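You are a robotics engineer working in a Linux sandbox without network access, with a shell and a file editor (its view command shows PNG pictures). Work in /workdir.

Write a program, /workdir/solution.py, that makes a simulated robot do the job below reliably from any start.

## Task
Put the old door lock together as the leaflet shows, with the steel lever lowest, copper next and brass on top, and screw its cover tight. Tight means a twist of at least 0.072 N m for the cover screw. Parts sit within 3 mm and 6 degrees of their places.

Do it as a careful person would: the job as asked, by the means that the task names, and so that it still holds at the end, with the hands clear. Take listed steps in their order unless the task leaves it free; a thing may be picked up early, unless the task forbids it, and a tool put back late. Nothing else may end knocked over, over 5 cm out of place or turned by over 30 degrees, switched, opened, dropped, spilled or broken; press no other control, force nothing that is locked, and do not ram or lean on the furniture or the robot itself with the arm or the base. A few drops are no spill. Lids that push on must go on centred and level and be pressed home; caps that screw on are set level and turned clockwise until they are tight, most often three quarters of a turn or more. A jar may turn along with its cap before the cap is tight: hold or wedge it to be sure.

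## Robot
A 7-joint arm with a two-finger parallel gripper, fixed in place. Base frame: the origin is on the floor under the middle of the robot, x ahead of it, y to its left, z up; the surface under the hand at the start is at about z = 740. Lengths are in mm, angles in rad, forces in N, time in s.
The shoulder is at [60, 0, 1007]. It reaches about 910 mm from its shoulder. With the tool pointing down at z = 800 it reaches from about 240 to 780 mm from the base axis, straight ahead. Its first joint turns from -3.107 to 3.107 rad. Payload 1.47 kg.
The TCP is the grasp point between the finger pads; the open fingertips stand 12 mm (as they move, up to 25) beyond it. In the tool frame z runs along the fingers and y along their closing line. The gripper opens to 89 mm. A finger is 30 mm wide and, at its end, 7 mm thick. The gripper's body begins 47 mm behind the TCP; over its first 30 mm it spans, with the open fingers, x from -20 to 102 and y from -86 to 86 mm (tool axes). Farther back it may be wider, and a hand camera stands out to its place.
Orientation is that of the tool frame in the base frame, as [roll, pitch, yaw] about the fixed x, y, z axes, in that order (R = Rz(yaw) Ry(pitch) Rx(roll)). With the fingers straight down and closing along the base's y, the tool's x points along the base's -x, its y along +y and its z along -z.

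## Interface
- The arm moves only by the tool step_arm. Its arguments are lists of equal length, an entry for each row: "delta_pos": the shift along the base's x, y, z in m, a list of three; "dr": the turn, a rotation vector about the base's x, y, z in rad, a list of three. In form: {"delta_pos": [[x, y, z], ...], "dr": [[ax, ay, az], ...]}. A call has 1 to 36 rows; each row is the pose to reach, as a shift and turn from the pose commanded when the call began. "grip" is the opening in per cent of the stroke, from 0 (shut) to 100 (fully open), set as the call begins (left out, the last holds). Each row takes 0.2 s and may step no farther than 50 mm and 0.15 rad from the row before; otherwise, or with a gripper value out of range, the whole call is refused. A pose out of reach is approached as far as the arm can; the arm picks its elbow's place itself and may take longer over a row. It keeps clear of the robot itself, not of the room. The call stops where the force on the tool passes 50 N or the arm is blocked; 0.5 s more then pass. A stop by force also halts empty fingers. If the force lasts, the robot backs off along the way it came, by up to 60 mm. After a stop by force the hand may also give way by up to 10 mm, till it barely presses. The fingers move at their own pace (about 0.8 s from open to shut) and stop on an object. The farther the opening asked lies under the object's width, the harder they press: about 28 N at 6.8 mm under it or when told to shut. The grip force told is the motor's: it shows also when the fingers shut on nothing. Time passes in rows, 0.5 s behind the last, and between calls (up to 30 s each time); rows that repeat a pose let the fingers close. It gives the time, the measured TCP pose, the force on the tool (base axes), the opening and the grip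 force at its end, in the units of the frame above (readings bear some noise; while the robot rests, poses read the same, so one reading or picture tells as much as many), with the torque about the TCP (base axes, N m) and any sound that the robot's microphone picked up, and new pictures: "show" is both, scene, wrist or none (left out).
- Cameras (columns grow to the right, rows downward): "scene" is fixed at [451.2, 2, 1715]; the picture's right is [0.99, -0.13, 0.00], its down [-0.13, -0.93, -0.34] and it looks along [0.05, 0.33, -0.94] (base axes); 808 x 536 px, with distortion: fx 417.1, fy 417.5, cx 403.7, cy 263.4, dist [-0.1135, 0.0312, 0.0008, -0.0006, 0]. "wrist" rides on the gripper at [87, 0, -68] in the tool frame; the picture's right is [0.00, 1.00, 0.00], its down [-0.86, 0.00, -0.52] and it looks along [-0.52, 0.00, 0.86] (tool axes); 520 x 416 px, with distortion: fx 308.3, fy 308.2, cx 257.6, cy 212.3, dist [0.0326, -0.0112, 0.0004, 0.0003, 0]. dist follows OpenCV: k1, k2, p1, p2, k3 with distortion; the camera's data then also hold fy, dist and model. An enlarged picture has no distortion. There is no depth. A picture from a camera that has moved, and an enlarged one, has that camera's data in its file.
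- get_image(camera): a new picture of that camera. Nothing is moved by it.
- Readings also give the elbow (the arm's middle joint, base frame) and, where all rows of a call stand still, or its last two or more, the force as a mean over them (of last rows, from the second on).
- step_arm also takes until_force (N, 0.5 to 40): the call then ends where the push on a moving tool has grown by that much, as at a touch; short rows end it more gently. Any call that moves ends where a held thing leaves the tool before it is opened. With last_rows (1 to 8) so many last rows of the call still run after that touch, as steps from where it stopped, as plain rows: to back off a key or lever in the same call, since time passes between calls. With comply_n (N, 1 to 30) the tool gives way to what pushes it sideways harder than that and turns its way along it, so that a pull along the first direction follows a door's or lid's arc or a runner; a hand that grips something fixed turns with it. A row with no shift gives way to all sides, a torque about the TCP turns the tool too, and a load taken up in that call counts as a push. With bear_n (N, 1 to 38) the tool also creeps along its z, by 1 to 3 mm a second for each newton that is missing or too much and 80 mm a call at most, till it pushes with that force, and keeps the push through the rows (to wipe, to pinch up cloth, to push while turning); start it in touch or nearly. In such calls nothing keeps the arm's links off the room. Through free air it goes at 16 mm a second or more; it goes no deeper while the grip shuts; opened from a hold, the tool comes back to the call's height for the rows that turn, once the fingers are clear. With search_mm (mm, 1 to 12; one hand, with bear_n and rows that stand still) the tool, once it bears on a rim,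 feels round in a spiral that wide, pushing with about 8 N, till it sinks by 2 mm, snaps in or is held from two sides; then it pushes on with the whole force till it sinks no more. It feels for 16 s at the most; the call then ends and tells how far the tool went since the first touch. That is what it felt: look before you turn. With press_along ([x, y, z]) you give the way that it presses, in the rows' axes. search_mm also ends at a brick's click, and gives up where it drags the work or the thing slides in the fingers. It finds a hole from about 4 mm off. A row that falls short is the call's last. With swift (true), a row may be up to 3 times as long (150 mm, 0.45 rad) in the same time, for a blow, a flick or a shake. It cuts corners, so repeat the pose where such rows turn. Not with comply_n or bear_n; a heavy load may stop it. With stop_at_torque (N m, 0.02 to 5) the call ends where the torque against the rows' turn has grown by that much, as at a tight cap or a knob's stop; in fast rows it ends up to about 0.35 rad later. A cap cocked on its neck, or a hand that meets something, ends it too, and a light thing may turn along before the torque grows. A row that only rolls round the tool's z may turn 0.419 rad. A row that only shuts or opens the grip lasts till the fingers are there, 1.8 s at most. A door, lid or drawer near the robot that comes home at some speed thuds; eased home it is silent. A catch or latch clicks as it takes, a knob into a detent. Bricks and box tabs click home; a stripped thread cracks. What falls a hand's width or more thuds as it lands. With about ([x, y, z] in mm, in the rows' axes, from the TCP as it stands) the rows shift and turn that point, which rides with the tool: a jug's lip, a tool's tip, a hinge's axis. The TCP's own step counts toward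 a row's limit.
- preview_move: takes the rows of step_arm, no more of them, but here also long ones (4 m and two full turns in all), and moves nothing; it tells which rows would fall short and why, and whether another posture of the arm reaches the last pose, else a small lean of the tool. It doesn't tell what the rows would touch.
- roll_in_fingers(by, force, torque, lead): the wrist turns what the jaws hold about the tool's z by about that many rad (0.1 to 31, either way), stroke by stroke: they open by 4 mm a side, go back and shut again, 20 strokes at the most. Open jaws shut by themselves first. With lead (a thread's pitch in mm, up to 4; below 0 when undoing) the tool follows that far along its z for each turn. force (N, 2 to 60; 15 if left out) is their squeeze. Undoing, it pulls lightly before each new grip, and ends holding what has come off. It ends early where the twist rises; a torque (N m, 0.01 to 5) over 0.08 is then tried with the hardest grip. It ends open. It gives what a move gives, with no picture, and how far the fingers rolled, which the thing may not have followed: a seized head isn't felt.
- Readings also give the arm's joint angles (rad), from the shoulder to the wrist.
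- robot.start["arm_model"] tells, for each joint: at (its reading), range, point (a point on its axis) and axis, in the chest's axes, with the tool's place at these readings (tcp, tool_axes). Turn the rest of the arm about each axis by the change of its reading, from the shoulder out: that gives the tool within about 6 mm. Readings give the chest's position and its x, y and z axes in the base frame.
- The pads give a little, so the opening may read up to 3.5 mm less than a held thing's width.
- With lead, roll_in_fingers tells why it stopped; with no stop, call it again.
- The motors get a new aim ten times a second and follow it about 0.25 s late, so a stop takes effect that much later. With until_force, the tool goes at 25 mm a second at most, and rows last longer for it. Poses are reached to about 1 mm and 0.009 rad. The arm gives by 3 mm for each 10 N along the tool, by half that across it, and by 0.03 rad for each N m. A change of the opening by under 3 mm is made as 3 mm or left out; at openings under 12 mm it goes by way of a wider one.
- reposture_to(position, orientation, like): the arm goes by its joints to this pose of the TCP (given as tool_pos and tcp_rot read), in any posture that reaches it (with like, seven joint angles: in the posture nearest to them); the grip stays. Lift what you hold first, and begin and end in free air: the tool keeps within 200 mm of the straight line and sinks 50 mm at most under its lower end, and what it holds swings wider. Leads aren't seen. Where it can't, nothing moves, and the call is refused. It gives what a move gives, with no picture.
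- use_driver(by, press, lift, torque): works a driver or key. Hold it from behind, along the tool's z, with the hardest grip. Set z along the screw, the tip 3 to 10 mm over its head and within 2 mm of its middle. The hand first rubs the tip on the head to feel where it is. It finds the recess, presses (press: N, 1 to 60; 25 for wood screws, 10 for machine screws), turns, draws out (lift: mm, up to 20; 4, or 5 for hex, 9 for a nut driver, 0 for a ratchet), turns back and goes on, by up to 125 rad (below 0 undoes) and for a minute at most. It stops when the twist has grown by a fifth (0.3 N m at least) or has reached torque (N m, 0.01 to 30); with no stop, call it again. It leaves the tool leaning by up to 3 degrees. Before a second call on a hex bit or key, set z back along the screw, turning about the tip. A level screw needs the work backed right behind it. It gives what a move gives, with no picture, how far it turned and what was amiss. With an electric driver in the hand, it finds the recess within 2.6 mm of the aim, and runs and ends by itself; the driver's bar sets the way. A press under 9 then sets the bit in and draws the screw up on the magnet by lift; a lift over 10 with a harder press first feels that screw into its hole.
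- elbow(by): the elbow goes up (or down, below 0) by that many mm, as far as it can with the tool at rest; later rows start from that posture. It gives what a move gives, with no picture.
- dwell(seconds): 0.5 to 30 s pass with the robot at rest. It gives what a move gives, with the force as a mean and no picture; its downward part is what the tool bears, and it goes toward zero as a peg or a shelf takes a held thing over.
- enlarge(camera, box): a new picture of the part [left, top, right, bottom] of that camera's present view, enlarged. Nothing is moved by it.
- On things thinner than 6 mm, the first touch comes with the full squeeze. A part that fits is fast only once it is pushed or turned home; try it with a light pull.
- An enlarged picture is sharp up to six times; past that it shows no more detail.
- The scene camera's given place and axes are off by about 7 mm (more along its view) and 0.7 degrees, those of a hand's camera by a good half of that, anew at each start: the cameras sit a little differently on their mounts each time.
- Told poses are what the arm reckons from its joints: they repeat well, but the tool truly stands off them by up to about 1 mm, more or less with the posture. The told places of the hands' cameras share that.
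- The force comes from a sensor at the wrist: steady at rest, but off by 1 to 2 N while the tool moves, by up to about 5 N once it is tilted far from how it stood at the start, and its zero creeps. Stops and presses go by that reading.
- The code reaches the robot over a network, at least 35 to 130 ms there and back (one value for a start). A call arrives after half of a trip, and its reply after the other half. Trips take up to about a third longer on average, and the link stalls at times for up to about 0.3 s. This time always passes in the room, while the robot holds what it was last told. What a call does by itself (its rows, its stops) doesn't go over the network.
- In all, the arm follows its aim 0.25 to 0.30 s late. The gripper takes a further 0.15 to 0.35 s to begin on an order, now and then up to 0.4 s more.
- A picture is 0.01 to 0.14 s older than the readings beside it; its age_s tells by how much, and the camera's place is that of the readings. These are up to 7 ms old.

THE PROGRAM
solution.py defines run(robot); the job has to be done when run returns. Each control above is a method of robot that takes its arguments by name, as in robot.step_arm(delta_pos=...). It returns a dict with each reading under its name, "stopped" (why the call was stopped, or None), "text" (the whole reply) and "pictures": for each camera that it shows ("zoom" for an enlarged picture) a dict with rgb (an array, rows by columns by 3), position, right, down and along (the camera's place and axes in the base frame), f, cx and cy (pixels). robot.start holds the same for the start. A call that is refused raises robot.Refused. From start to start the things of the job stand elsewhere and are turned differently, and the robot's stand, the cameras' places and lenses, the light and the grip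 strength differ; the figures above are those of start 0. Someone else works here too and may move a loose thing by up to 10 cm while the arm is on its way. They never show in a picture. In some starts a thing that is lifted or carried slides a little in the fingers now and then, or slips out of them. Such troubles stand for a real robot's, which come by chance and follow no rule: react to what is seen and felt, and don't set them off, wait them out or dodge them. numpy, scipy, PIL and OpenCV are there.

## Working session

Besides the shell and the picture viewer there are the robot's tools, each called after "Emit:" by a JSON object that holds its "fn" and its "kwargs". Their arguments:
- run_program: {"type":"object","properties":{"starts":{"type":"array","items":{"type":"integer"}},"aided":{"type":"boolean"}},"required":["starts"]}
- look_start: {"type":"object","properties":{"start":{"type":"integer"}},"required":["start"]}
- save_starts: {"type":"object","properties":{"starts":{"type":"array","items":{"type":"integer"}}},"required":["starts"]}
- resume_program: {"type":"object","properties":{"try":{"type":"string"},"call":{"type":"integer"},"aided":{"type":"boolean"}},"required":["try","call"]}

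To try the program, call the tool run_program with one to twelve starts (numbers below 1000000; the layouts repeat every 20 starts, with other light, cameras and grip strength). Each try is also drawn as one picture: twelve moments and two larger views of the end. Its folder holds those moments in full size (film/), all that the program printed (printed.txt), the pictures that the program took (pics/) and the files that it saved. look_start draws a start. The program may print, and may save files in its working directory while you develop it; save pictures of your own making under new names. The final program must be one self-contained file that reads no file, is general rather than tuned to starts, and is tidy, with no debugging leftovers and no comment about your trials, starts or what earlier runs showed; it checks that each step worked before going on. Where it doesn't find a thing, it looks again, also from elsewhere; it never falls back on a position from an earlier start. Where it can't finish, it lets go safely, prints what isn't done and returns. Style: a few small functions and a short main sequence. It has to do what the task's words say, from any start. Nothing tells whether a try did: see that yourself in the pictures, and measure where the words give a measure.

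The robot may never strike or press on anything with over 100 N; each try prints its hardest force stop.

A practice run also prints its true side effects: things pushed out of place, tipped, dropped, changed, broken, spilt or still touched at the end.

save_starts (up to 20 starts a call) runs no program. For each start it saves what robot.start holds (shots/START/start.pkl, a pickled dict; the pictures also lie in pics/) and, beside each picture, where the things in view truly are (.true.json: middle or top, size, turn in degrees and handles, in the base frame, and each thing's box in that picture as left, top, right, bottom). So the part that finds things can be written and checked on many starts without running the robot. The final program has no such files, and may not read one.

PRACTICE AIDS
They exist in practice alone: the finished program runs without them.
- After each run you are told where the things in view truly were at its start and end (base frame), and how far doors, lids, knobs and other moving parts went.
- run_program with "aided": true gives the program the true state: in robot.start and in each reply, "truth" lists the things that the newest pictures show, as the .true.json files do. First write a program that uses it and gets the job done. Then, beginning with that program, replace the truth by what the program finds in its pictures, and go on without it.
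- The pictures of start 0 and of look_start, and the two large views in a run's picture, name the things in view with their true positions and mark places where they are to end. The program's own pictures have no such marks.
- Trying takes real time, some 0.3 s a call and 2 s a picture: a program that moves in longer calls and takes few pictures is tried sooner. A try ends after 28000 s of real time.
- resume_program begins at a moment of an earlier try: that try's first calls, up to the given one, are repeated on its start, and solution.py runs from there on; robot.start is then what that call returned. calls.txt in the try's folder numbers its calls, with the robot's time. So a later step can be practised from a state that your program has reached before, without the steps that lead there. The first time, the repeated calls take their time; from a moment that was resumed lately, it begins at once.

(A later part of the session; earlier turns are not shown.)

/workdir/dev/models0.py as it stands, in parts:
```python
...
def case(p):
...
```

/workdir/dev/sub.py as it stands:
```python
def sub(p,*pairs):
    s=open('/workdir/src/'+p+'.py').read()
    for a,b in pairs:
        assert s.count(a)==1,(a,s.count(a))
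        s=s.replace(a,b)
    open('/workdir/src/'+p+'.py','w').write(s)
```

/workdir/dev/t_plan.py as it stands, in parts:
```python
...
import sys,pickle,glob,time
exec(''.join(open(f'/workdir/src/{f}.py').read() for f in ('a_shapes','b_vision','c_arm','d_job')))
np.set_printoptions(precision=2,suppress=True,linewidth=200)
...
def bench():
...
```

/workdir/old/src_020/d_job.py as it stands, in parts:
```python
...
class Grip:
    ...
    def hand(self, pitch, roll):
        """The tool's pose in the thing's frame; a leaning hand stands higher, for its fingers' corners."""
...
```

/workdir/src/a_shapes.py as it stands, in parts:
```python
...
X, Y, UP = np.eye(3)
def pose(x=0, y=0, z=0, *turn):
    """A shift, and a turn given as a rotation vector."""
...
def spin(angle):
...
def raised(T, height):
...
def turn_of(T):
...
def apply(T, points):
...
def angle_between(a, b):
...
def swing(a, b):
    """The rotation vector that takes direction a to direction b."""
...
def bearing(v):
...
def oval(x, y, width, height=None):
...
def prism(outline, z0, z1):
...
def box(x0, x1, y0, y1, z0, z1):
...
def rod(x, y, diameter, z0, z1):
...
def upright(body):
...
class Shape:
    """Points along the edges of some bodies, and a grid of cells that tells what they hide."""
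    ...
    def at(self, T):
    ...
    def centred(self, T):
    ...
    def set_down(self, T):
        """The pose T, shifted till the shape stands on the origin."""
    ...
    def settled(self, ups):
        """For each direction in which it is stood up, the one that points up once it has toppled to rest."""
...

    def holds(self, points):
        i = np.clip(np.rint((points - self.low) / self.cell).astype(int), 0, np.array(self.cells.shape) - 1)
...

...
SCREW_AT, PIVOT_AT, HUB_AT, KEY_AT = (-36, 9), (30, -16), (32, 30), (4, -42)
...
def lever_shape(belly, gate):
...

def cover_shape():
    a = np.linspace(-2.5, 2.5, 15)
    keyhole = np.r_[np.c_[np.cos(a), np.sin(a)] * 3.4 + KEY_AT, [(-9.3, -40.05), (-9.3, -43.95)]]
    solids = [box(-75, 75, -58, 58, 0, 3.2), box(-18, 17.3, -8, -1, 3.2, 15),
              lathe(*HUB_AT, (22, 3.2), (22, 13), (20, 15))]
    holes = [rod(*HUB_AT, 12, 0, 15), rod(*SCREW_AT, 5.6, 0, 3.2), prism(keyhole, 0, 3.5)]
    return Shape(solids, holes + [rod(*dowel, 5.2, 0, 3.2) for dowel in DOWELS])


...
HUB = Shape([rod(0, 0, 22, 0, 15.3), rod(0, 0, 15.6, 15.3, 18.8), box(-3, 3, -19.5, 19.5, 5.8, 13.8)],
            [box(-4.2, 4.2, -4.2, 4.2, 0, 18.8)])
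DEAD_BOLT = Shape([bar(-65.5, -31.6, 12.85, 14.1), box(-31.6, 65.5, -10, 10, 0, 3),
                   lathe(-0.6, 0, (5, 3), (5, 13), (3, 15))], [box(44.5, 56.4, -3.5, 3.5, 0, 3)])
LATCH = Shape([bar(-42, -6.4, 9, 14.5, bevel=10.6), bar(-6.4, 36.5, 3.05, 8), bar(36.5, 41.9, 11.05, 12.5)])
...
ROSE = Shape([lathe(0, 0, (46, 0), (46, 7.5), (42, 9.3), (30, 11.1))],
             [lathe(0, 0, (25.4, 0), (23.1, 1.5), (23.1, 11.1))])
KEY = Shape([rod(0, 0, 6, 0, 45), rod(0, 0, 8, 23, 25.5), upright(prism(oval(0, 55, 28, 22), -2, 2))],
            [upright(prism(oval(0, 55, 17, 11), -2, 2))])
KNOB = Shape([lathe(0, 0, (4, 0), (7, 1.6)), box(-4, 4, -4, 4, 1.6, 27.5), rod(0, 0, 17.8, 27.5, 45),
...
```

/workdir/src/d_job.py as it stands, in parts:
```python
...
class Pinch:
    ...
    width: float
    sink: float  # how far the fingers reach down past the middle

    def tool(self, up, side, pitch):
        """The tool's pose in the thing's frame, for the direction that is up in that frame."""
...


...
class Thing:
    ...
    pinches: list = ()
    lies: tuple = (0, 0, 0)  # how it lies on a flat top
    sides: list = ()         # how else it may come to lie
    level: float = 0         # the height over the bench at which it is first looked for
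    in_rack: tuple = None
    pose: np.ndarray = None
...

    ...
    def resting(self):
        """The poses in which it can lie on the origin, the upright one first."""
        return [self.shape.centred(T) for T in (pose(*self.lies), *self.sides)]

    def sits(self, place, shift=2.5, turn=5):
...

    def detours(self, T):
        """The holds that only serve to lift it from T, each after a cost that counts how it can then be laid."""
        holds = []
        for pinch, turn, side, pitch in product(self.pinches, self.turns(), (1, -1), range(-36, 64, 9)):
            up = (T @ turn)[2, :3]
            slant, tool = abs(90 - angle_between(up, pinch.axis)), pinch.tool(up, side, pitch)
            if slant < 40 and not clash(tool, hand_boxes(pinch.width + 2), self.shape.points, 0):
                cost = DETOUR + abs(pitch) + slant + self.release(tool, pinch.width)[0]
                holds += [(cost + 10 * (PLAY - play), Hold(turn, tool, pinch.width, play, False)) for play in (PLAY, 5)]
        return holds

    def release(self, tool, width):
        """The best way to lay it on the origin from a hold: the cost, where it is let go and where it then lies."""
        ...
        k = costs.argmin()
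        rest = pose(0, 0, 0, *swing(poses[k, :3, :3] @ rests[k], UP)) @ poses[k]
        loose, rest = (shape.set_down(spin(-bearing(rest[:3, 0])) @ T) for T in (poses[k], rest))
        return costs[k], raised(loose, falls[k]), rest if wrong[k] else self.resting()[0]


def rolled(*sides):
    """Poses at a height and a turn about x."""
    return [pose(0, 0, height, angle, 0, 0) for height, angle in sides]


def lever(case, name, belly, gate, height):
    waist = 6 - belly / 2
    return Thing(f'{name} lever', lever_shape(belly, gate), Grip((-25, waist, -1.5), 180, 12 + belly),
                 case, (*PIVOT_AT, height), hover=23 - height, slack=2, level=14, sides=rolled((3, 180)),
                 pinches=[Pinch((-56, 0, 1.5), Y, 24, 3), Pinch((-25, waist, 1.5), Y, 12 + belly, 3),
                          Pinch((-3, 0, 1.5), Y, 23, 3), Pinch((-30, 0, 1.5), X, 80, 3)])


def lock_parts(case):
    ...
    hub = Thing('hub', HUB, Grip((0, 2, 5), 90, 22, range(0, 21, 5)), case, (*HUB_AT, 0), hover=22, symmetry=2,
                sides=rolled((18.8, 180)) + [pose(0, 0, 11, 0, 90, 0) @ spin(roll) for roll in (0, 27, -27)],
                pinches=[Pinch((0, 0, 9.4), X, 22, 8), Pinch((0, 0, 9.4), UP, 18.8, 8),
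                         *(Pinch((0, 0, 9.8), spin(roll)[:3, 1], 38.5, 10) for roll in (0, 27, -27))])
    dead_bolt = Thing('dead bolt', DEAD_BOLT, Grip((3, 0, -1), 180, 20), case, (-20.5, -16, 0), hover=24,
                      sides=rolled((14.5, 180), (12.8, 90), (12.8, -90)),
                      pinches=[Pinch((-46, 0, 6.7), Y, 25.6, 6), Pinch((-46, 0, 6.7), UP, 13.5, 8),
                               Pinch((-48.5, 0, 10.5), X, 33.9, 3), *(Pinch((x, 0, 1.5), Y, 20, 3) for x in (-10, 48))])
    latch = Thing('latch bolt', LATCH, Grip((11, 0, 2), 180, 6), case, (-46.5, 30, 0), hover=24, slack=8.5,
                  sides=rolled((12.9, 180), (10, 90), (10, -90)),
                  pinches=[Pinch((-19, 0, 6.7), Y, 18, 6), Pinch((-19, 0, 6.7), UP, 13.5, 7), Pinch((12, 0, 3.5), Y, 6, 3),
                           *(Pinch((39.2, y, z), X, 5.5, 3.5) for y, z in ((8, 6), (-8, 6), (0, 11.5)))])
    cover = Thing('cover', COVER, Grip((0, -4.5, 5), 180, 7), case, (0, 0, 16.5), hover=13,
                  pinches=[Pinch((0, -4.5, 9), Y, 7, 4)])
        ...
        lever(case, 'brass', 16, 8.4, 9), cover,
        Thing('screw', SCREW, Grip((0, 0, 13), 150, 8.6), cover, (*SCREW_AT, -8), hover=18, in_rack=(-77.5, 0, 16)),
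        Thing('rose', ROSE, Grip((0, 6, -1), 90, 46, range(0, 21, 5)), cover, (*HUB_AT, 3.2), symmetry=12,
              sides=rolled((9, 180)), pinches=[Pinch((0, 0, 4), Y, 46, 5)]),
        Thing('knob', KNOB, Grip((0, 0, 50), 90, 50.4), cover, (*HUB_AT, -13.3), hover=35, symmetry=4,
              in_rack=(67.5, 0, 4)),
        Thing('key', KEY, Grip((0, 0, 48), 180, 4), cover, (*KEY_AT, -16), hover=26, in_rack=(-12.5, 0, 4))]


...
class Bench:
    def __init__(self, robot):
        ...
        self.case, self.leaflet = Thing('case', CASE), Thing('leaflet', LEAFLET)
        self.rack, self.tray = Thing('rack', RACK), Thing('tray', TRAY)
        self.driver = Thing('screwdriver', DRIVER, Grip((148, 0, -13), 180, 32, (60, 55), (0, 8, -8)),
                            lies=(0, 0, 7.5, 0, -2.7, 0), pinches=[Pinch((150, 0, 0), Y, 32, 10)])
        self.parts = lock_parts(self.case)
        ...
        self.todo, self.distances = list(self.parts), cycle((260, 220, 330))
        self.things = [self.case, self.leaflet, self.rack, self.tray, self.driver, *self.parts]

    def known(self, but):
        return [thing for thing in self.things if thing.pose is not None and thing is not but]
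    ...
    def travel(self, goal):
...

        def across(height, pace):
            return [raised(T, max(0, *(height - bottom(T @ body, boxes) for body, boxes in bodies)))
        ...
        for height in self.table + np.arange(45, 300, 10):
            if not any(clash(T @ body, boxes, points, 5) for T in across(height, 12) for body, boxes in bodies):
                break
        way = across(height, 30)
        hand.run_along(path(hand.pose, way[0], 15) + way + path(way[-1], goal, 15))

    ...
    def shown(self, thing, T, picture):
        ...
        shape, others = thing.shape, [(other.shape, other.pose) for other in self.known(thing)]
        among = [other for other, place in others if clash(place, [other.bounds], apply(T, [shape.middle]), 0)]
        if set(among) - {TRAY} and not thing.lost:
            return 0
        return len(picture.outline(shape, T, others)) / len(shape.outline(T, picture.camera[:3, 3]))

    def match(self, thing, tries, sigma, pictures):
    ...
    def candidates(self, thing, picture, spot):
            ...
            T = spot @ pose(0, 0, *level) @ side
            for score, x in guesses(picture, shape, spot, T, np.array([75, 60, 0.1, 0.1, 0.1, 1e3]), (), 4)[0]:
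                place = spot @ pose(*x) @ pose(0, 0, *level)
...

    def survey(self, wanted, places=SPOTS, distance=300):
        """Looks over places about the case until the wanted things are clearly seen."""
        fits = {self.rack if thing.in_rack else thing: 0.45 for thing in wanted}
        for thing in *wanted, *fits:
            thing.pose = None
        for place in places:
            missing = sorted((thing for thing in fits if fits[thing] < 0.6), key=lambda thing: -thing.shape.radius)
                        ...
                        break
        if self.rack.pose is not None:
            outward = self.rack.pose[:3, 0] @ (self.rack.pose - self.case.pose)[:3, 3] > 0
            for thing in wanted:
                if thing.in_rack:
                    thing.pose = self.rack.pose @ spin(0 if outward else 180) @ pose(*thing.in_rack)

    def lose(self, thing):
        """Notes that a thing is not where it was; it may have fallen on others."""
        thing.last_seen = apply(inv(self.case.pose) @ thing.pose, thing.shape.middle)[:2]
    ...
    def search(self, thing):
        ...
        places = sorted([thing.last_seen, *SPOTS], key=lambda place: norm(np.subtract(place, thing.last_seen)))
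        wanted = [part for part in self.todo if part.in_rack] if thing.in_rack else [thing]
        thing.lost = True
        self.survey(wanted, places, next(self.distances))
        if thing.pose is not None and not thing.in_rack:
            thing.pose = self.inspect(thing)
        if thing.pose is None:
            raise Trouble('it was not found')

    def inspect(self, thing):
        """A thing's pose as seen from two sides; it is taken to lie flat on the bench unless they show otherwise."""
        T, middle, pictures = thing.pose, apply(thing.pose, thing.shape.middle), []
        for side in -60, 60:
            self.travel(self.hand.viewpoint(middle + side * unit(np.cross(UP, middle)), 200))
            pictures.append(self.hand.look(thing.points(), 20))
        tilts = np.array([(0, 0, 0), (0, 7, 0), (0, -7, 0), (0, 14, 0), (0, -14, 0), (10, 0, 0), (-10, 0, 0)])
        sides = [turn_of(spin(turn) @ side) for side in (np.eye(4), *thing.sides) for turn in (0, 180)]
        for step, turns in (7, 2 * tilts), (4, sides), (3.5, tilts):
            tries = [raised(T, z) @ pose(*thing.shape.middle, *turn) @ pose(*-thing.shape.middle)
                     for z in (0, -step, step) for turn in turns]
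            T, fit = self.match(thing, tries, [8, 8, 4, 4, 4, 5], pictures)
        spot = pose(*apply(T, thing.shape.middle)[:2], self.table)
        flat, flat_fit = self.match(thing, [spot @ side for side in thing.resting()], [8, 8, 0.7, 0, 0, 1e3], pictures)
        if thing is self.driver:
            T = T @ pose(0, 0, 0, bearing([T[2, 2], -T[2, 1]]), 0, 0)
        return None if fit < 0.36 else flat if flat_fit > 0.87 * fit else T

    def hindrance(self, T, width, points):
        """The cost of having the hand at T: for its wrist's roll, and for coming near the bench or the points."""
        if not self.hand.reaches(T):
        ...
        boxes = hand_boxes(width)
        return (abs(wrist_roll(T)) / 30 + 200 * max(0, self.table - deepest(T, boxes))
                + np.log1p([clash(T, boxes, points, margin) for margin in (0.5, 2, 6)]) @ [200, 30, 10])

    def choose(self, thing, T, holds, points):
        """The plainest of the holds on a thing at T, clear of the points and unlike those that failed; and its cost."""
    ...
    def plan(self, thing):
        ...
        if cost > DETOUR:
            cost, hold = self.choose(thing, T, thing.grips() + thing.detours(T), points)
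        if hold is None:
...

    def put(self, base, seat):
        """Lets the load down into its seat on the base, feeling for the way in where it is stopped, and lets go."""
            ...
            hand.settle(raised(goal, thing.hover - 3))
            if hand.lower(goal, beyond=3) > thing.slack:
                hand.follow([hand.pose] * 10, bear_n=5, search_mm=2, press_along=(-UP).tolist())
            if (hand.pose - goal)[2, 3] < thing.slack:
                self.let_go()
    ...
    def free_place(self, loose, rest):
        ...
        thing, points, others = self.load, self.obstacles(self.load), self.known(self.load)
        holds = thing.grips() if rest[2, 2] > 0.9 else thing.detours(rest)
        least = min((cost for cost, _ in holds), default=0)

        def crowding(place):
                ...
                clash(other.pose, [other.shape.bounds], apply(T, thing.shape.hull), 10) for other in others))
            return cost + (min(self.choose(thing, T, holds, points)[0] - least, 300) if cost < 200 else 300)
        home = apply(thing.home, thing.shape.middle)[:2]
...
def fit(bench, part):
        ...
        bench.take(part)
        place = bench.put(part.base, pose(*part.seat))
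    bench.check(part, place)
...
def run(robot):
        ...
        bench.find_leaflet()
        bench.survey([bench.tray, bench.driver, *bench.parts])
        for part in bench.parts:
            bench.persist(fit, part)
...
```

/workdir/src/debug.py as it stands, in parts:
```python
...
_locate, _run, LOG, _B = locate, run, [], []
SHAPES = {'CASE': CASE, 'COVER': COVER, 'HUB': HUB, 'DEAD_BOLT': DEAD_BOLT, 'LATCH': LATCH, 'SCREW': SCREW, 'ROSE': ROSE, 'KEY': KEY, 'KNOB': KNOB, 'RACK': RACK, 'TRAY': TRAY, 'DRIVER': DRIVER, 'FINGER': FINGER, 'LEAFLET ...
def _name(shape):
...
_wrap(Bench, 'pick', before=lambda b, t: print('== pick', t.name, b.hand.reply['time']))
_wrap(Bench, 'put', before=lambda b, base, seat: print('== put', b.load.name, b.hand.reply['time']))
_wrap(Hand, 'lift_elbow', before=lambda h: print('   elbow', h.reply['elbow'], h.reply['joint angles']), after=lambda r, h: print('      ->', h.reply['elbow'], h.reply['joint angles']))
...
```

```bash
cd /workdir; python3 - <<'E'
import sys; sys.path.insert(0,'dev')
from sub import sub
sub('a_shapes',
("""    def holds(self, points):""","""    def toppled(self, T):
        \"\"\"The pose in which it comes to rest on the origin when it is stood there turned as T.\"\"\"
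        return self.set_down(pose(0, 0, 0, *swing(T[:3, :3] @ self.settled(T[2:3, :3])[0], UP)) @ T)

    def holds(self, points):"""),
("""def cover_shape():
    a = np.linspace(-2.5, 2.5, 15)
    keyhole = np.r_[np.c_[np.cos(a), np.sin(a)] * 3.4 + KEY_AT, [(-9.3, -40.05), (-9.3, -43.95)]]
""","""def keyhole(x, y):
    a = np.linspace(-2.5, 2.5, 15)
    return np.r_[np.c_[np.cos(a), np.sin(a)] * 3.4, [(-13.3, 1.95), (-13.3, -1.95)]] + (x, y)


def cover_shape():
"""),
("prism(keyhole, 0, 3.5)","prism(keyhole(*KEY_AT), 0, 3.5)"),
("""KEY = Shape([rod(0, 0, 6, 0, 45), rod(0, 0, 8, 23, 25.5), upright(prism(oval(0, 55, 28, 22), -2, 2))],
            [upright""","""KEY = Shape([rod(0, 0, 6, 0, 45), rod(0, 0, 8, 23, 25.5), box(-12, -2.5, -1.5, 1.5, 3, 12),
             upright(prism(oval(0, 55, 28, 22), -2, 2))], [upright"""))
sub('d_job',
("""    sink: float  # how far the fingers reach down past the middle
""","""    sink: float  # how far the fingers reach down past the middle
    cost: float = 0
"""),
("""    lies: tuple = (0, 0, 0)  # how it lies on a flat top
    sides: list = ()         # how else it may come to lie
    level: float = 0         # the height over the bench at which it is first looked for
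""","""    sides: list = (pose(),)  # how it can lie on a flat top, the usual way first
    level: float = 0         # the height over the bench at which it is first looked for
"""),
("""        \"\"\"The poses in which it can lie on the origin, the upright one first.\"\"\"
        return [self.shape.centred(T) for T in (pose(*self.lies), *self.sides)]
""","""        return [self.shape.centred(T) for T in self.sides]
"""),
("""    def detours(self, T):
        \"\"\"The holds that only serve to lift it from T, each after a cost that counts how it can then be laid.\"\"\"
        holds = []
        for pinch, turn, side, pitch in product(self.pinches, self.turns(), (1, -1), range(-36, 64, 9)):
            up = (T @ turn)[2, :3]
            slant, tool = abs(90 - angle_between(up, pinch.axis)), pinch.tool(up, side, pitch)
            if slant < 40 and not clash(tool, hand_boxes(pinch.width + 2), self.shape.points, 0):
                cost = DETOUR + abs(pitch) + slant + self.release(tool, pinch.width)[0]
                holds += [(cost + 10 * (PLAY - play), Hold(turn, tool, pinch.width, play, False)) for play in (PLAY, 5)]
        return holds

""",""),
("""        rest = pose(0, 0, 0, *swing(poses[k, :3, :3] @ rests[k], UP)) @ poses[k]
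        loose, rest = (shape.set_down(spin(-bearing(rest[:3, 0])) @ T) for T in (poses[k], rest))
        return costs[k], raised(loose, falls[k]), rest if wrong[k] else self.resting()[0]


def rolled(*sides):
    \"\"\"Poses at a height and a turn about x.\"\"\"
    return [pose(0, 0, height, angle, 0, 0) for height, angle in sides]
""","""        loose = spin(-bearing(shape.toppled(poses[k])[:3, 0])) @ poses[k]
        rest = shape.toppled(loose) if wrong[k] else self.resting()[0]
        return costs[k], raised(shape.set_down(loose), falls[k]), rest


def rolled(shape, *angles):
    \"\"\"How a shape comes to rest when it is rolled about its x.\"\"\"
    return [shape.toppled(pose(0, 0, 0, angle, 0, 0)) for angle in angles]


def tipped(shape, *angles):
    \"\"\"How a shape comes to rest when it is turned about its z and tipped over.\"\"\"
    return [shape.toppled(pose(0, 0, 0, 0, 90, 0) @ spin(angle)) for angle in angles]


def across(height, angles, *measures):
    \"\"\"Pinches across the z axis of a thing.\"\"\"
    return [Pinch((0, 0, height), spin(angle)[:3, 1], *measures) for angle in angles]
"""),
("""    waist = 6 - belly / 2
    return Thing(f'{name} lever', lever_shape(belly, gate), Grip((-25, waist, -1.5), 180, 12 + belly),
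                 case, (*PIVOT_AT, height), hover=23 - height, slack=2, level=14, sides=rolled((3, 180)),
""","""    shape, waist = lever_shape(belly, gate), 6 - belly / 2
    return Thing(f'{name} lever', shape, Grip((-25, waist, -1.5), 180, 12 + belly),
                 case, (*PIVOT_AT, height), hover=23 - height, slack=2, level=14, sides=rolled(shape, 0, 180),
"""),
("""                sides=rolled((18.8, 180)) + [pose(0, 0, 11, 0, 90, 0) @ spin(roll) for roll in (0, 27, -27)],
                pinches=[Pinch((0, 0, 9.4), X, 22, 8), Pinch((0, 0, 9.4), UP, 18.8, 8),
                         *(Pinch((0, 0, 9.8), spin(roll)[:3, 1], 38.5, 10) for roll in (0, 27, -27))])
""","""                sides=rolled(HUB, 0, 180) + tipped(HUB, 0, 27, -27),
                pinches=[Pinch((0, 0, 9.4), X, 22, 8), Pinch((0, 0, 9.4), UP, 18.8, 8),
                         Pinch((0, 0, 9.8), Y, 39, 10, 30), *across(9.8, (27, -27), 37.5, 10, 120)])
"""),
("""                      sides=rolled((14.5, 180), (12.8, 90), (12.8, -90)),
                      pinches=[Pinch((-46, 0, 6.7), Y, 25.6, 6), Pinch((-46, 0, 6.7), UP, 13.5, 8),
                               Pinch((-48.5, 0, 10.5), X, 33.9, 3), *(Pinch((x, 0, 1.5), Y, 20, 3) for x in (-10, 48))])
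""","""                      sides=rolled(DEAD_BOLT, 0, 180, 90, -90),
                      pinches=[Pinch((-46, 0, 7), Y, 25.7, 6), Pinch((-46, 0, 7), UP, 14.3, 8),
                               Pinch((-48.5, 0, 10.5), X, 33.9, 3), Pinch((-10, 0, 1.5), Y, 20, 3),
                               Pinch((48, 0, 1.5), Y, 20, 3, 80)])
"""),
("""                  sides=rolled((12.9, 180), (10, 90), (10, -90)),
                  pinches=[Pinch((-19, 0, 6.7), Y, 18, 6), Pinch((-19, 0, 6.7), UP, 13.5, 7), Pinch((12, 0, 3.5), Y, 6, 3),
                           *(Pinch((39.2, y, z), X, 5.5, 3.5) for y, z in ((8, 6), (-8, 6), (0, 11.5)))])
""","""                  sides=rolled(LATCH, 0, 180, 90, -90),
                  pinches=[Pinch((-19, 0, 7), Y, 18, 6), Pinch((-19, 0, 7), UP, 14.5, 7), Pinch((12, 0, 4), Y, 6, 3),
                           *(Pinch((39.2, y, z), X, 5.5, 3.5) for y, z in ((8, 6), (-8, 6), (0, 12)))])
"""),
("""        Thing('screw', SCREW, Grip((0, 0, 13), 150, 8.6), cover, (*SCREW_AT, -8), hover=18, in_rack=(-77.5, 0, 16)),
""","""        Thing('screw', SCREW, Grip((0, 0, 13), 150, 8.6), cover, (*SCREW_AT, -8), hover=18, symmetry=8,
              in_rack=(-77.5, 0, 16), sides=tipped(SCREW, 0), pinches=across(18, range(0, 180, 45), 8.6, 4)),
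"""),
("""              sides=rolled((9, 180)), pinches=""","""              sides=rolled(ROSE, 0, 180), pinches="""),
("""              in_rack=(67.5, 0, 4)),
        Thing('key', KEY, Grip((0, 0, 48), 180, 4), cover, (*KEY_AT, -16), hover=26, in_rack=(-12.5, 0, 4))]
""","""              in_rack=(67.5, 0, 4), sides=tipped(KNOB, 0, 22, 45, 68), pinches=across(59, range(0, 180, 15), 50.4, 14)),
        Thing('key', KEY, Grip((0, 0, 48), 180, 4), cover, (*KEY_AT, -16), hover=26,
              in_rack=(-12.5, 0, 4), sides=tipped(KEY, 90, -90), pinches=[Pinch((0, 0, 53.5), X, 28, 2.5)])]
"""),
("""        self.rack, self.tray = Thing('rack', RACK), Thing('tray', TRAY)
""","""        self.rack, self.tray, self.rails = Thing('rack', RACK), Thing('tray', TRAY), Thing('rails', RAILS)
"""),
("""                            lies=(0, 0, 7.5, 0, -2.7, 0), pinches""","""                            sides=[pose(0, 0, 7.5, 0, -2.7, 0)], pinches"""),
("""self.rack, self.tray, self.driver, *self.parts]

    def known""","""self.rack, self.tray, self.rails, self.driver, *self.parts]

    def known"""),
("""        def across(height, pace):""","""        def way_at(height, pace):"""),
("""for T in across(height, 12) for""","""for T in way_at(height, 12) for"""),
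("""        way = across(height, 30)""","""        way = way_at(height, 30)"""),
("""        among = [other for other, place in others if clash(place, [other.bounds], apply(T, [shape.middle]), 0)]
        if set(among) - {TRAY} and not thing.lost:
            return 0
        return len(picture.outline(shape, T, others)) / len(shape.outline(T, picture.camera[:3, 3]))
""","""        if thing.lost:
            under = np.concatenate([shape.at(raised(T, -depth)) for depth in (3, 6, 9)])
            can_be = under[:, 2].min() < self.table or any(
                other.holds(apply(inv(place), under)).any() for other, place in others)
        else:
            can_be = not any(clash(place, [other.bounds], apply(T, [shape.middle]), 0) for other, place in others)
        return can_be * len(picture.outline(shape, T, others)) / len(shape.outline(T, picture.camera[:3, 3]))
"""),
("""        \"\"\"The share of a thing at T that the picture would show; only a lost one may lie among another's parts.\"\"\"""",
"""        \"\"\"The share of a thing at T that the picture would show. It has to lie by itself or, if lost, on anything.\"\"\""""),
("""np.array([75, 60, 0.1, 0.1, 0.1, 1e3]), (), 4)[0]:""","""np.array([75, 60, 0.1, 0.1, 0.1, 1e3]), (), 8)[0]:"""),
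("""        fits = {self.rack if thing.in_rack else thing: 0.45 for thing in wanted}
        for thing in *wanted, *fits:
            thing.pose = None
""","""        fits = dict.fromkeys(wanted, 0.45)
"""),
("""    def survey(self, wanted, places=SPOTS, distance=300):""","""    def survey(self, wanted, places, distance):"""),
("""        if self.rack.pose is not None:
            outward = self.rack.pose[:3, 0] @ (self.rack.pose - self.case.pose)[:3, 3] > 0
            for thing in wanted:
                if thing.in_rack:
                    thing.pose = self.rack.pose @ spin(0 if outward else 180) @ pose(*thing.in_rack)
""","""
    def take_stock(self):
        \"\"\"Finds the things where they are laid out; the rack has the knob at its end away from the case.\"\"\"
        rack, wanted = self.rack, [self.tray, self.rack, self.driver, *self.parts]
        for distance in 300, 240, 360:
            if rack.pose is None:
                self.survey([thing for thing in wanted if thing.pose is None and not thing.in_rack], SPOTS, distance)
        if rack.pose is None:
            raise Trouble('the rack was not found')
        if rack.pose[:3, 0] @ (rack.pose - self.case.pose)[:3, 3] < 0:
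            rack.pose = rack.pose @ spin(180)
        self.rails.pose = self.tray.pose
        for part in self.parts:
            if part.in_rack:
                part.pose = rack.pose @ pose(*part.in_rack)
"""),
("""        wanted = [part for part in self.todo if part.in_rack] if thing.in_rack else [thing]
        thing.lost = True
        self.survey(wanted, places, next(self.distances))
        if thing.pose is not None and not thing.in_rack:
            thing.pose = self.inspect(thing)
        if thing.pose is None:
            raise Trouble('it was not found')
""","""        thing.lost = True
        if thing.in_rack:
            thing.pose = self.standing(thing)
        if thing.pose is None:
            self.survey([thing], places, next(self.distances))
            thing.pose = None if thing.pose is None else self.inspect(thing)
        if thing.pose is None:
            raise Trouble('it was not found')

    def standing(self, thing):
        \"\"\"The pose of a thing from the rack, if it is seen to stand there or in its seat.\"\"\"
        for place in self.rack.pose @ pose(*thing.in_rack), thing.base.pose @ pose(*thing.seat):
            self.travel(raised(place @ thing.grip.tool(0, 0), 50))
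            T, fit = self.sight(thing, place, [1, 1, 3, 1, 1, 3])
            if fit > 0.45:
                return T
"""),
("""        sides = [turn_of(spin(turn) @ side) for side in (np.eye(4), *thing.sides) for turn in (0, 180)]
        for step, turns in (7, 2 * tilts), (4, sides), (3.5, tilts):
            tries = [raised(T, z) @ pose(*thing.shape.middle, *turn) @ pose(*-thing.shape.middle)
                     for z in (0, -step, step) for turn in turns]
            T, fit = self.match(thing, tries, [8, 8, 4, 4, 4, 5], pictures)
        spot = pose(*apply(T, thing.shape.middle)[:2], self.table)
        flat, flat_fit = self.match(thing, [spot @ side for side in thing.resting()], [8, 8, 0.7, 0, 0, 1e3], pictures)
""","""        sides = thing.resting()
        for step, turns in (7, 2 * tilts), (4, [(0, 0, 0), (0, 0, 180)]), (3.5, tilts):
            now = max(sides, key=lambda side: side[2, :3] @ T[2, :3])
            tries = [raised(T @ inv(now), z) @ pose(0, 0, 0, *turn) @ side
                     for z, turn, side in product((0, -step, step), turns, sides if len(turns) == 2 else [now])]
            T, fit = self.match(thing, tries, [8, 8, 4, 4, 4, 5], pictures)
        spot = pose(*apply(T, thing.shape.middle)[:2], self.table)
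        flat, flat_fit = self.match(thing, [spot @ side for side in sides], [8, 8, 0.7, 0, 0, 1e3], pictures)
"""),
("""        return None if fit < 0.36 else""","""        return None if max(fit, flat_fit) < 0.4 else"""),
("""    def hindrance(self, T, width, points):
        \"\"\"The cost of having the hand at T: for its wrist's roll, and for coming near the bench or the points.\"\"\"""",
"""    def hindrance(self, T, width, points, top=0):
        \"\"\"The cost of having the hand at T: for its wrist's roll, and for coming near the top or the points.\"\"\""""),
("""self.table - deepest(T, boxes))""","""self.table + top - deepest(T, boxes))"""),
("""    def choose(self, thing, T, holds, points):""","""    def stowing(self, thing, tool, width, points):
        \"\"\"The cost of standing a thing in the rack from a hold.\"\"\"
        if not thing.in_rack:
            return np.inf
        T = self.rack.pose @ pose(*thing.in_rack) @ tool
        return 2 * norm(lean_of(T)) + self.hindrance(raised(T, 2), width + 5, points, RACK.high[2])

    def detours(self, thing, T, points):
        \"\"\"The holds that only serve to lift a thing from T, each after a cost that counts how it can then be laid.\"\"\"
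        holds = []
        for pinch, turn, side, pitch in product(thing.pinches, thing.turns(), (1, -1), range(-36, 64, 9)):
            up, width = (T @ turn)[2, :3], pinch.width
            slant, tool = abs(90 - angle_between(up, pinch.axis)), pinch.tool(up, side, pitch)
            if slant < 40 and not clash(tool, hand_boxes(width + 2), thing.shape.points, 0):
                laying = min(thing.release(tool, width)[0], self.stowing(thing, tool, width, points))
                cost = DETOUR + pinch.cost + abs(pitch) + slant + laying
                holds += [(cost + 10 * (PLAY - play), Hold(turn, tool, width, play, False)) for play in (PLAY, 5)]
        return holds

    def choose(self, thing, T, holds, points):"""),
("""thing.grips() + thing.detours(T), points)""","""thing.grips() + self.detours(thing, T, points), points)"""),
("""    def put(self, base, seat):""","""    def put(self, base, seat, slack):"""),
("""            if hand.lower(goal, beyond=3) > thing.slack:""","""            if hand.lower(goal, beyond=3) > slack:"""),
("""            if (hand.pose - goal)[2, 3] < thing.slack:""","""            if (hand.pose - goal)[2, 3] < slack:"""),
("""        holds = thing.grips() if rest[2, 2] > 0.9 else thing.detours(rest)
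        least = min((cost for cost, _ in holds), default=0)
""","""        holds = thing.grips() if rest[2, 2] > 0.9 else self.detours(thing, rest, points)
        least = min((cost for cost, _ in holds), default=0)
        holds = [(cost - least, hold) for cost, hold in holds if cost < least + 45]
"""),
("""(min(self.choose(thing, T, holds, points)[0] - least, 300)""","""(min(self.choose(thing, T, holds, points)[0], 300)"""),
("""        if thing.in_rack:
            self.put(self.rack, inv(self.rack.pose) @ thing.home)
            return
        _, loose, rest = thing.release(inv(self.held), hand.width)
""","""        cost, loose, rest = thing.release(inv(self.held), hand.width)
        if self.stowing(thing, inv(self.held), hand.width, self.obstacles(thing)) < cost:
            thing.pose = self.put(self.rack, pose(*thing.in_rack), slack=5.5)
            return
"""),
("""bench.put(part.base, pose(*part.seat))""","""bench.put(part.base, pose(*part.seat), part.slack)"""),
("""        bench.survey([bench.tray, bench.driver, *bench.parts])
""","""        bench.take_stock()
"""))
sub('debug',("before=lambda b, base, seat:","before=lambda b, *a, **k:"),("'TRAY': TRAY,","'TRAY': TRAY, 'RAILS': RAILS,"))
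E
cat pics/regress.txt | cut -c1-150 | head -70
```

```text
018_start22 55 DRIVER [2.5, 2.5, 1, 0.5, 0.5, 3] 0.4 -> 0.19 off 0.11
018_start22 59 RACK [2.5, 2.5, 1, 0.5, 0.5, 3] 0.37 -> 0.1 off 0.02
018_start22 60 RACK [2.5, 2.5, 1, 0.5, 0.5, 3] 0.37 -> 0.1 off 0.06
018_start22 61 RACK [2.5, 2.5, 1, 0.5, 0.5, 3] 0.37 -> 0.11 off 0.11
018_start22 62 RACK [2.5, 2.5, 1, 0.5, 0.5, 3] 0.37 -> 0.11 off 0.1
018_start22 84 COVER [2.5, 2.5, 1, 0.5, 0.5, 3] 0.42 -> 0.42 off 0.02
018_start22 119 LATCH [1, 1, 0.5, 0, 0.2, 1] 0.84 -> 0.76 off 0.48
018_start22 120 LATCH [4, 1, 4, 1, 6, 2] 0.84 -> 0.7 off 3.23
018_start22 123 LATCH [4, 1, 4, 1, 6, 2] 0.78 -> 0.7 off 0.6
018_start22 124 LATCH [1, 0.8, 0.5, 0.7, 1.2, 1.2] 0.78 -> 0.71 off 0.61
018_start22 125 LATCH [1, 0.8, 0.5, 0.7, 1.2, 1.2] 0.78 -> 0.69 off 0.61
018_start22 216 KNOB [3, 3, 0.5, 0, 0.2, 3] 0.57 -> 0.71 off 0.3
018_start22 217 KNOB [1, 1, 0.5, 0, 0.2, 1] 0.53 -> 0.69 off 0.27
018_start22 218 KNOB [4, 1, 4, 1, 6, 2] 0.48 -> 0.66 off 0.71
018_start22 219 KNOB [1, 0.8, 0.5, 0.7, 1.2, 1.2] 0.48 -> 0.65 off 0.48
018_start22 220 KNOB [1, 0.8, 0.5, 0.7, 1.2, 1.2] 0.45 -> 0.65 off 0.42
018_start22 221 KNOB [4, 1, 4, 1, 6, 2] 0.45 -> 0.6 off 0.58
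018_start22 222 KNOB [1, 0.8, 0.5, 0.7, 1.2, 1.2] 0.45 -> 0.6 off 0.37
018_start22 223 KNOB [1, 0.8, 0.5, 0.7, 1.2, 1.2] 0.44 -> 0.58 off 0.4
018_start22 225 KNOB [1 1 1 1 1 2] 0.56 -> 0.72 off 0.35
018_start22 226 KEY [3, 3, 0.5, 0, 0.2, 3] 0.74 -> 0.64 off 0.0
018_start22 230 KEY [1, 0.8, 0.5, 0.7, 1.2, 1.2] 0.69 -> 0.54 off 0.0
018_start22 231 KEY [4, 1, 4, 1, 6, 2] 0.63 -> 0.49 off 0.87
018_start22 232 KEY [1, 0.8, 0.5, 0.7, 1.2, 1.2] 0.58 -> 0.37 off 0.01
018_start22 233 KEY [1, 0.8, 0.5, 0.7, 1.2, 1.2] 0.63 -> 0.37 off 0.01
018_start22 170 -0.012952105862309892
018_start23 73 RACK [2.5, 2.5, 1, 0.5, 0.5, 3] 0.37 -> 0.37 off 0.02
018_start23 74 RACK [2.5, 2.5, 1, 0.5, 0.5, 3] 0.37 -> 0.37 off 0.02
018_start23 77 RACK [2.5, 2.5, 1, 0.5, 0.5, 3] 0.37 -> 0.37 off 0.03
018_start23 78 RACK [2.5, 2.5, 1, 0.5, 0.5, 3] 0.37 -> 0.37 off 0.05
018_start23 82 COVER [2.5, 2.5, 1, 0.5, 0.5, 3] 0.38 -> 0.38 off 0.04
018_start23 122 LATCH [4, 1, 4, 1, 6, 2] 0.81 -> 0.64 off 2.13
018_start23 125 LATCH [4, 1, 4, 1, 6, 2] 0.69 -> 0.62 off 0.54
018_start23 126 LATCH [1, 0.8, 0.5, 0.7, 1.2, 1.2] 0.69 -> 0.62 off 0.55
018_start23 127 LATCH [1, 0.8, 0.5, 0.7, 1.2, 1.2] 0.69 -> 0.62 off 0.54
018_start23 206 CASE [0.7, 0.7, 0.4, 0.1, 0.1, 0.3] 0.39 -> 0.39 off 0.01
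018_start23 210 ROSE [4, 1, 4, 1, 6, 2] 0.4 -> 0.74 off 3.8
018_start23 218 KNOB [3, 3, 0.5, 0, 0.2, 3] 0.59 -> 0.73 off 0.38
018_start23 219 KNOB [1, 1, 0.5, 0, 0.2, 1] 0.54 -> 0.68 off 0.31
018_start23 220 KNOB [4, 1, 4, 1, 6, 2] 0.47 -> 0.65 off 0.65
018_start23 221 KNOB [1, 0.8, 0.5, 0.7, 1.2, 1.2] 0.49 -> 0.66 off 0.43
018_start23 222 KNOB [1, 0.8, 0.5, 0.7, 1.2, 1.2] 0.45 -> 0.63 off 0.43
018_start23 223 KNOB [4, 1, 4, 1, 6, 2] 0.43 -> 0.6 off 1.47
018_start23 224 KNOB [1, 0.8, 0.5, 0.7, 1.2, 1.2] 0.44 -> 0.56 off 0.92
018_start23 225 KNOB [1, 0.8, 0.5, 0.7, 1.2, 1.2] 0.43 -> 0.58 off 0.41
018_start23 226 COVER [0.7, 0.7, 0.4, 0.1, 0.1, 0.3] 0.39 -> 0.36 off 0.02
018_start23 227 KNOB [1 1 1 1 1 2] 0.57 -> 0.69 off 0.28
018_start23 228 KEY [3, 3, 0.5, 0, 0.2, 3] 0.66 -> 0.52 off 0.0
018_start23 229 KEY [1, 1, 0.5, 0, 0.2, 1] 0.68 -> 0.61 off 0.0
018_start23 230 KEY [4, 1, 4, 1, 6, 2] 0.64 -> 0.53 off 0.03
018_start23 231 KEY [1, 0.8, 0.5, 0.7, 1.2, 1.2] 0.64 -> 0.54 off 0.08
018_start23 232 KEY [1, 0.8, 0.5, 0.7, 1.2, 1.2] 0.6 -> 0.5 off 0.06
018_start23 237 KEY [1 1 1 1 1 2] 0.75 -> 0.61 off 0.03
018_start23 171 -0.0027678091721096538
018_start25 42 DEAD_BOLT [2.5, 2.5, 1, 0.5, 0.5, 3] 0.36 -> 0.36 off 0.19
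018_start25 89 RACK [2.5, 2.5, 1, 0.5, 0.5, 3] 0.48 -> 0.24 off 0.01
018_start25 90 RACK [2.5, 2.5, 1, 0.5, 0.5, 3] 0.48 -> 0.24 off 0.01
018_start25 91 RACK [2.5, 2.5, 1, 0.5, 0.5, 3] 0.49 -> 0.23 off 0.01
018_start25 92 RACK [2.5, 2.5, 1, 0.5, 0.5, 3] 0.49 -> 0.23 off 0.01
018_start25 163 COVER [4, 1, 4, 1, 6, 2] 0.4 -> 0.4 off 0.03
018_start25 219 KNOB [3, 3, 0.5, 0, 0.2, 3] 0.59 -> 0.72 off 0.36
018_start25 220 KNOB [1, 1, 0.5, 0, 0.2, 1] 0.54 -> 0.65 off 0.28
018_start25 221 KNOB [4, 1, 4, 1, 6, 2] 0.49 -> 0.69 off 0.69
018_start25 222 KNOB [1, 0.8, 0.5, 0.7, 1.2, 1.2] 0.49 -> 0.68 off 0.43
018_start25 223 KNOB [1, 0.8, 0.5, 0.7, 1.2, 1.2] 0.46 -> 0.68 off 0.33
018_start25 224 KNOB [4, 1, 4, 1, 6, 2] 0.43 -> 0.6 off 1.3
018_start25 225 KNOB [1, 0.8, 0.5, 0.7, 1.2, 1.2] 0.43 -> 0.57 off 0.97
018_start25 226 KNOB [1, 0.8, 0.5, 0.7, 1.2, 1.2] 0.43 -> 0.6 off 0.49
018_start25 228 KNOB [1 1 1 1 1 2] 0.55 -> 0.67 off 0.33
018_start25 233 KEY [1, 0.8, 0.5, 0.7, 1.2, 1.2] 0.68 -> 0.54 off 0.08
```

```bash
cd /workdir; pkill -f regress.py; python3 - <<'E'
import sys; sys.path.insert(0,'dev')
from sub import sub
sub('b_vision',
("""Returns x and the share of the outline that the pictures bear out,
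    which is held down where they bear out edges of one direction only.
""","""Returns x and the share of the outline that the pictures bear out,
    in all and in the direction where that is least.
"""),
("""    weakest = np.linalg.eigvals(inv(whole) @ borne).real.min()
    return x, min((borne.trace() - 2) / (whole.trace() - 6), 1.5 * weakest) if whole.trace() > 21 else 0.0
""","""    share = borne.trace() / whole.trace() if whole.trace() > 15 else 0.0
    return x, share, np.linalg.eigvals(inv(whole) @ borne).real.min()
"""),
("borne, whole = np.eye(2), np.eye(2) * 3","borne, whole = np.zeros((2, 2)), np.eye(2) / 100"),
("""def locate(pictures, shape, T, sigma, others=(), frame=None):
    \"\"\"Where a shape expected at T is, and how well it fits; sigma is the doubt along and about a frame's axes.\"\"\"
""","""def locate(pictures, shape, T, sigma, others, frame=None, wary=False):
    \"\"\"Where a shape expected at T is, and how well it fits; sigma is the doubt along and about a frame's axes.

    A wary fit is not taken in by edges that all run one way.
    \"\"\"
"""),
("""        x, fit = adjust(shape, [view for view in views if len(view[1])], place, np.r_[x, 0, 0], sigma, 1.2 * step)
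""","""        views = [view for view in views if len(view[1])]
        x, fit, least = adjust(shape, views, place, np.r_[x, 0, 0], sigma, 1.2 * step)
        fit = min(fit, 1.6 * least) if wary else fit
"""))
sub('d_job',
("""    def sight(self, thing, T, sigma, pictures=None, frame=None):""","""    def sight(self, thing, T, sigma, pictures=None, **options):"""),
("sigma, others, frame)","sigma, others, **options)"),
("""[picture], spot @ pose(0, 35))""","""[picture], frame=spot @ pose(0, 35))"""),
("T, fit = self.sight(thing, T, sigma, pictures)\n","T, fit = self.sight(thing, T, sigma, pictures, wary=True)\n"),
("return self.sight(thing, T, sigma, pictures, frame)","return self.sight(thing, T, sigma, pictures, frame=frame)"))
sub('debug',("others=(), frame=None):","others=(), frame=None, wary=False):"),("sigma, others, frame)","sigma, others, frame, wary)"),("frame=frame, R=R","frame=frame, wary=wary, R=R"))
E
grep -n -A8 "== pick screw " runs/018_start22/printed.txt | grep SCREW | head -3; grep -n "RACK fit 0.[6-9]" runs/018_start2[23]/printed.txt | head; grep -h -A8 "== pick screw \|== pick key\|== pick knob" runs/018_start23/printed.txt | grep " fit" | cut -c1-60
```

```text
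294-      [168] SCREW fit 0.75 at [155.  39.   5.] moved [-1.87  0.51 -0.01] [ 0.   -0.   -0.02] 0.3s
295-      [169] SCREW fit 0.72 at [155.  39.   5.] moved [ 0.01 -0.11  0.07] [ 0. -0. -0.] 0.2s
297-      [170] SCREW fit 0.75 at [156.  39.  44.] moved [ 0.68 -0.26 -0.67] [-1.23 -1.51 -0.03] 0.4s
runs/018_start22/printed.txt:122:      [81] RACK fit 0.85 at [235.  39.  -9.] moved [2.92 1.79 0.28] [-0.05 -0.03 -0.05] 0.5s
runs/018_start22/printed.txt:123:      [82] RACK fit 0.85 at [235.  39.  -9.] moved [2.92 1.79 0.28] [ 0.05  0.03 -0.05] 0.5s
runs/018_start23/printed.txt:144:      [85] RACK fit 0.67 at [235.  39.  -9.] moved [-0.71 -0.5   0.39] [-0.4   0.01  0.01] 0.6s
runs/018_start23/printed.txt:145:      [86] RACK fit 0.67 at [235.  39.  -9.] moved [-0.7  -0.5   0.39] [ 0.4  -0.01  0.01] 0.7s
      [170] SCREW fit 0.68 at [155.  40.   5.] moved [-2.29 
      [171] SCREW fit 0.64 at [155.  39.   5.] moved [ 0.05 
      [172] SCREW fit 0.53 at [156.  39.  45.] moved [ 0.63 
      [173] SCREW fit 0.57 at [156.  39.  45.] moved [-0.18 
      [174] SCREW fit 0.52 at [155.  39.  46.] moved [-0.39 
      [218] KNOB fit 0.59 at [300.  39.  20.] moved [-2.23 -
      [219] KNOB fit 0.54 at [300.  39.  20.] moved [-0.4   
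      [220] KNOB fit 0.47 at [300.  39.  59.] moved [-0.38 -
      [221] KNOB fit 0.49 at [300.  39.  59.] moved [-0.08 -
      [222] KNOB fit 0.45 at [300.  39.  60.] moved [-0.33 -
      [228] KEY fit 0.66 at [221.  40.  16.] moved [-1.98  0
      [229] KEY fit 0.68 at [221.  40.  16.] moved [ 0.14 -0
      [230] KEY fit 0.64 at [220.  39.  57.] moved [-0.57  0
      [231] KEY fit 0.64 at [220.  39.  57.] moved [-0.02 -0
      [232] KEY fit 0.60 at [221.  39.  57.] moved [-0.22  0
```

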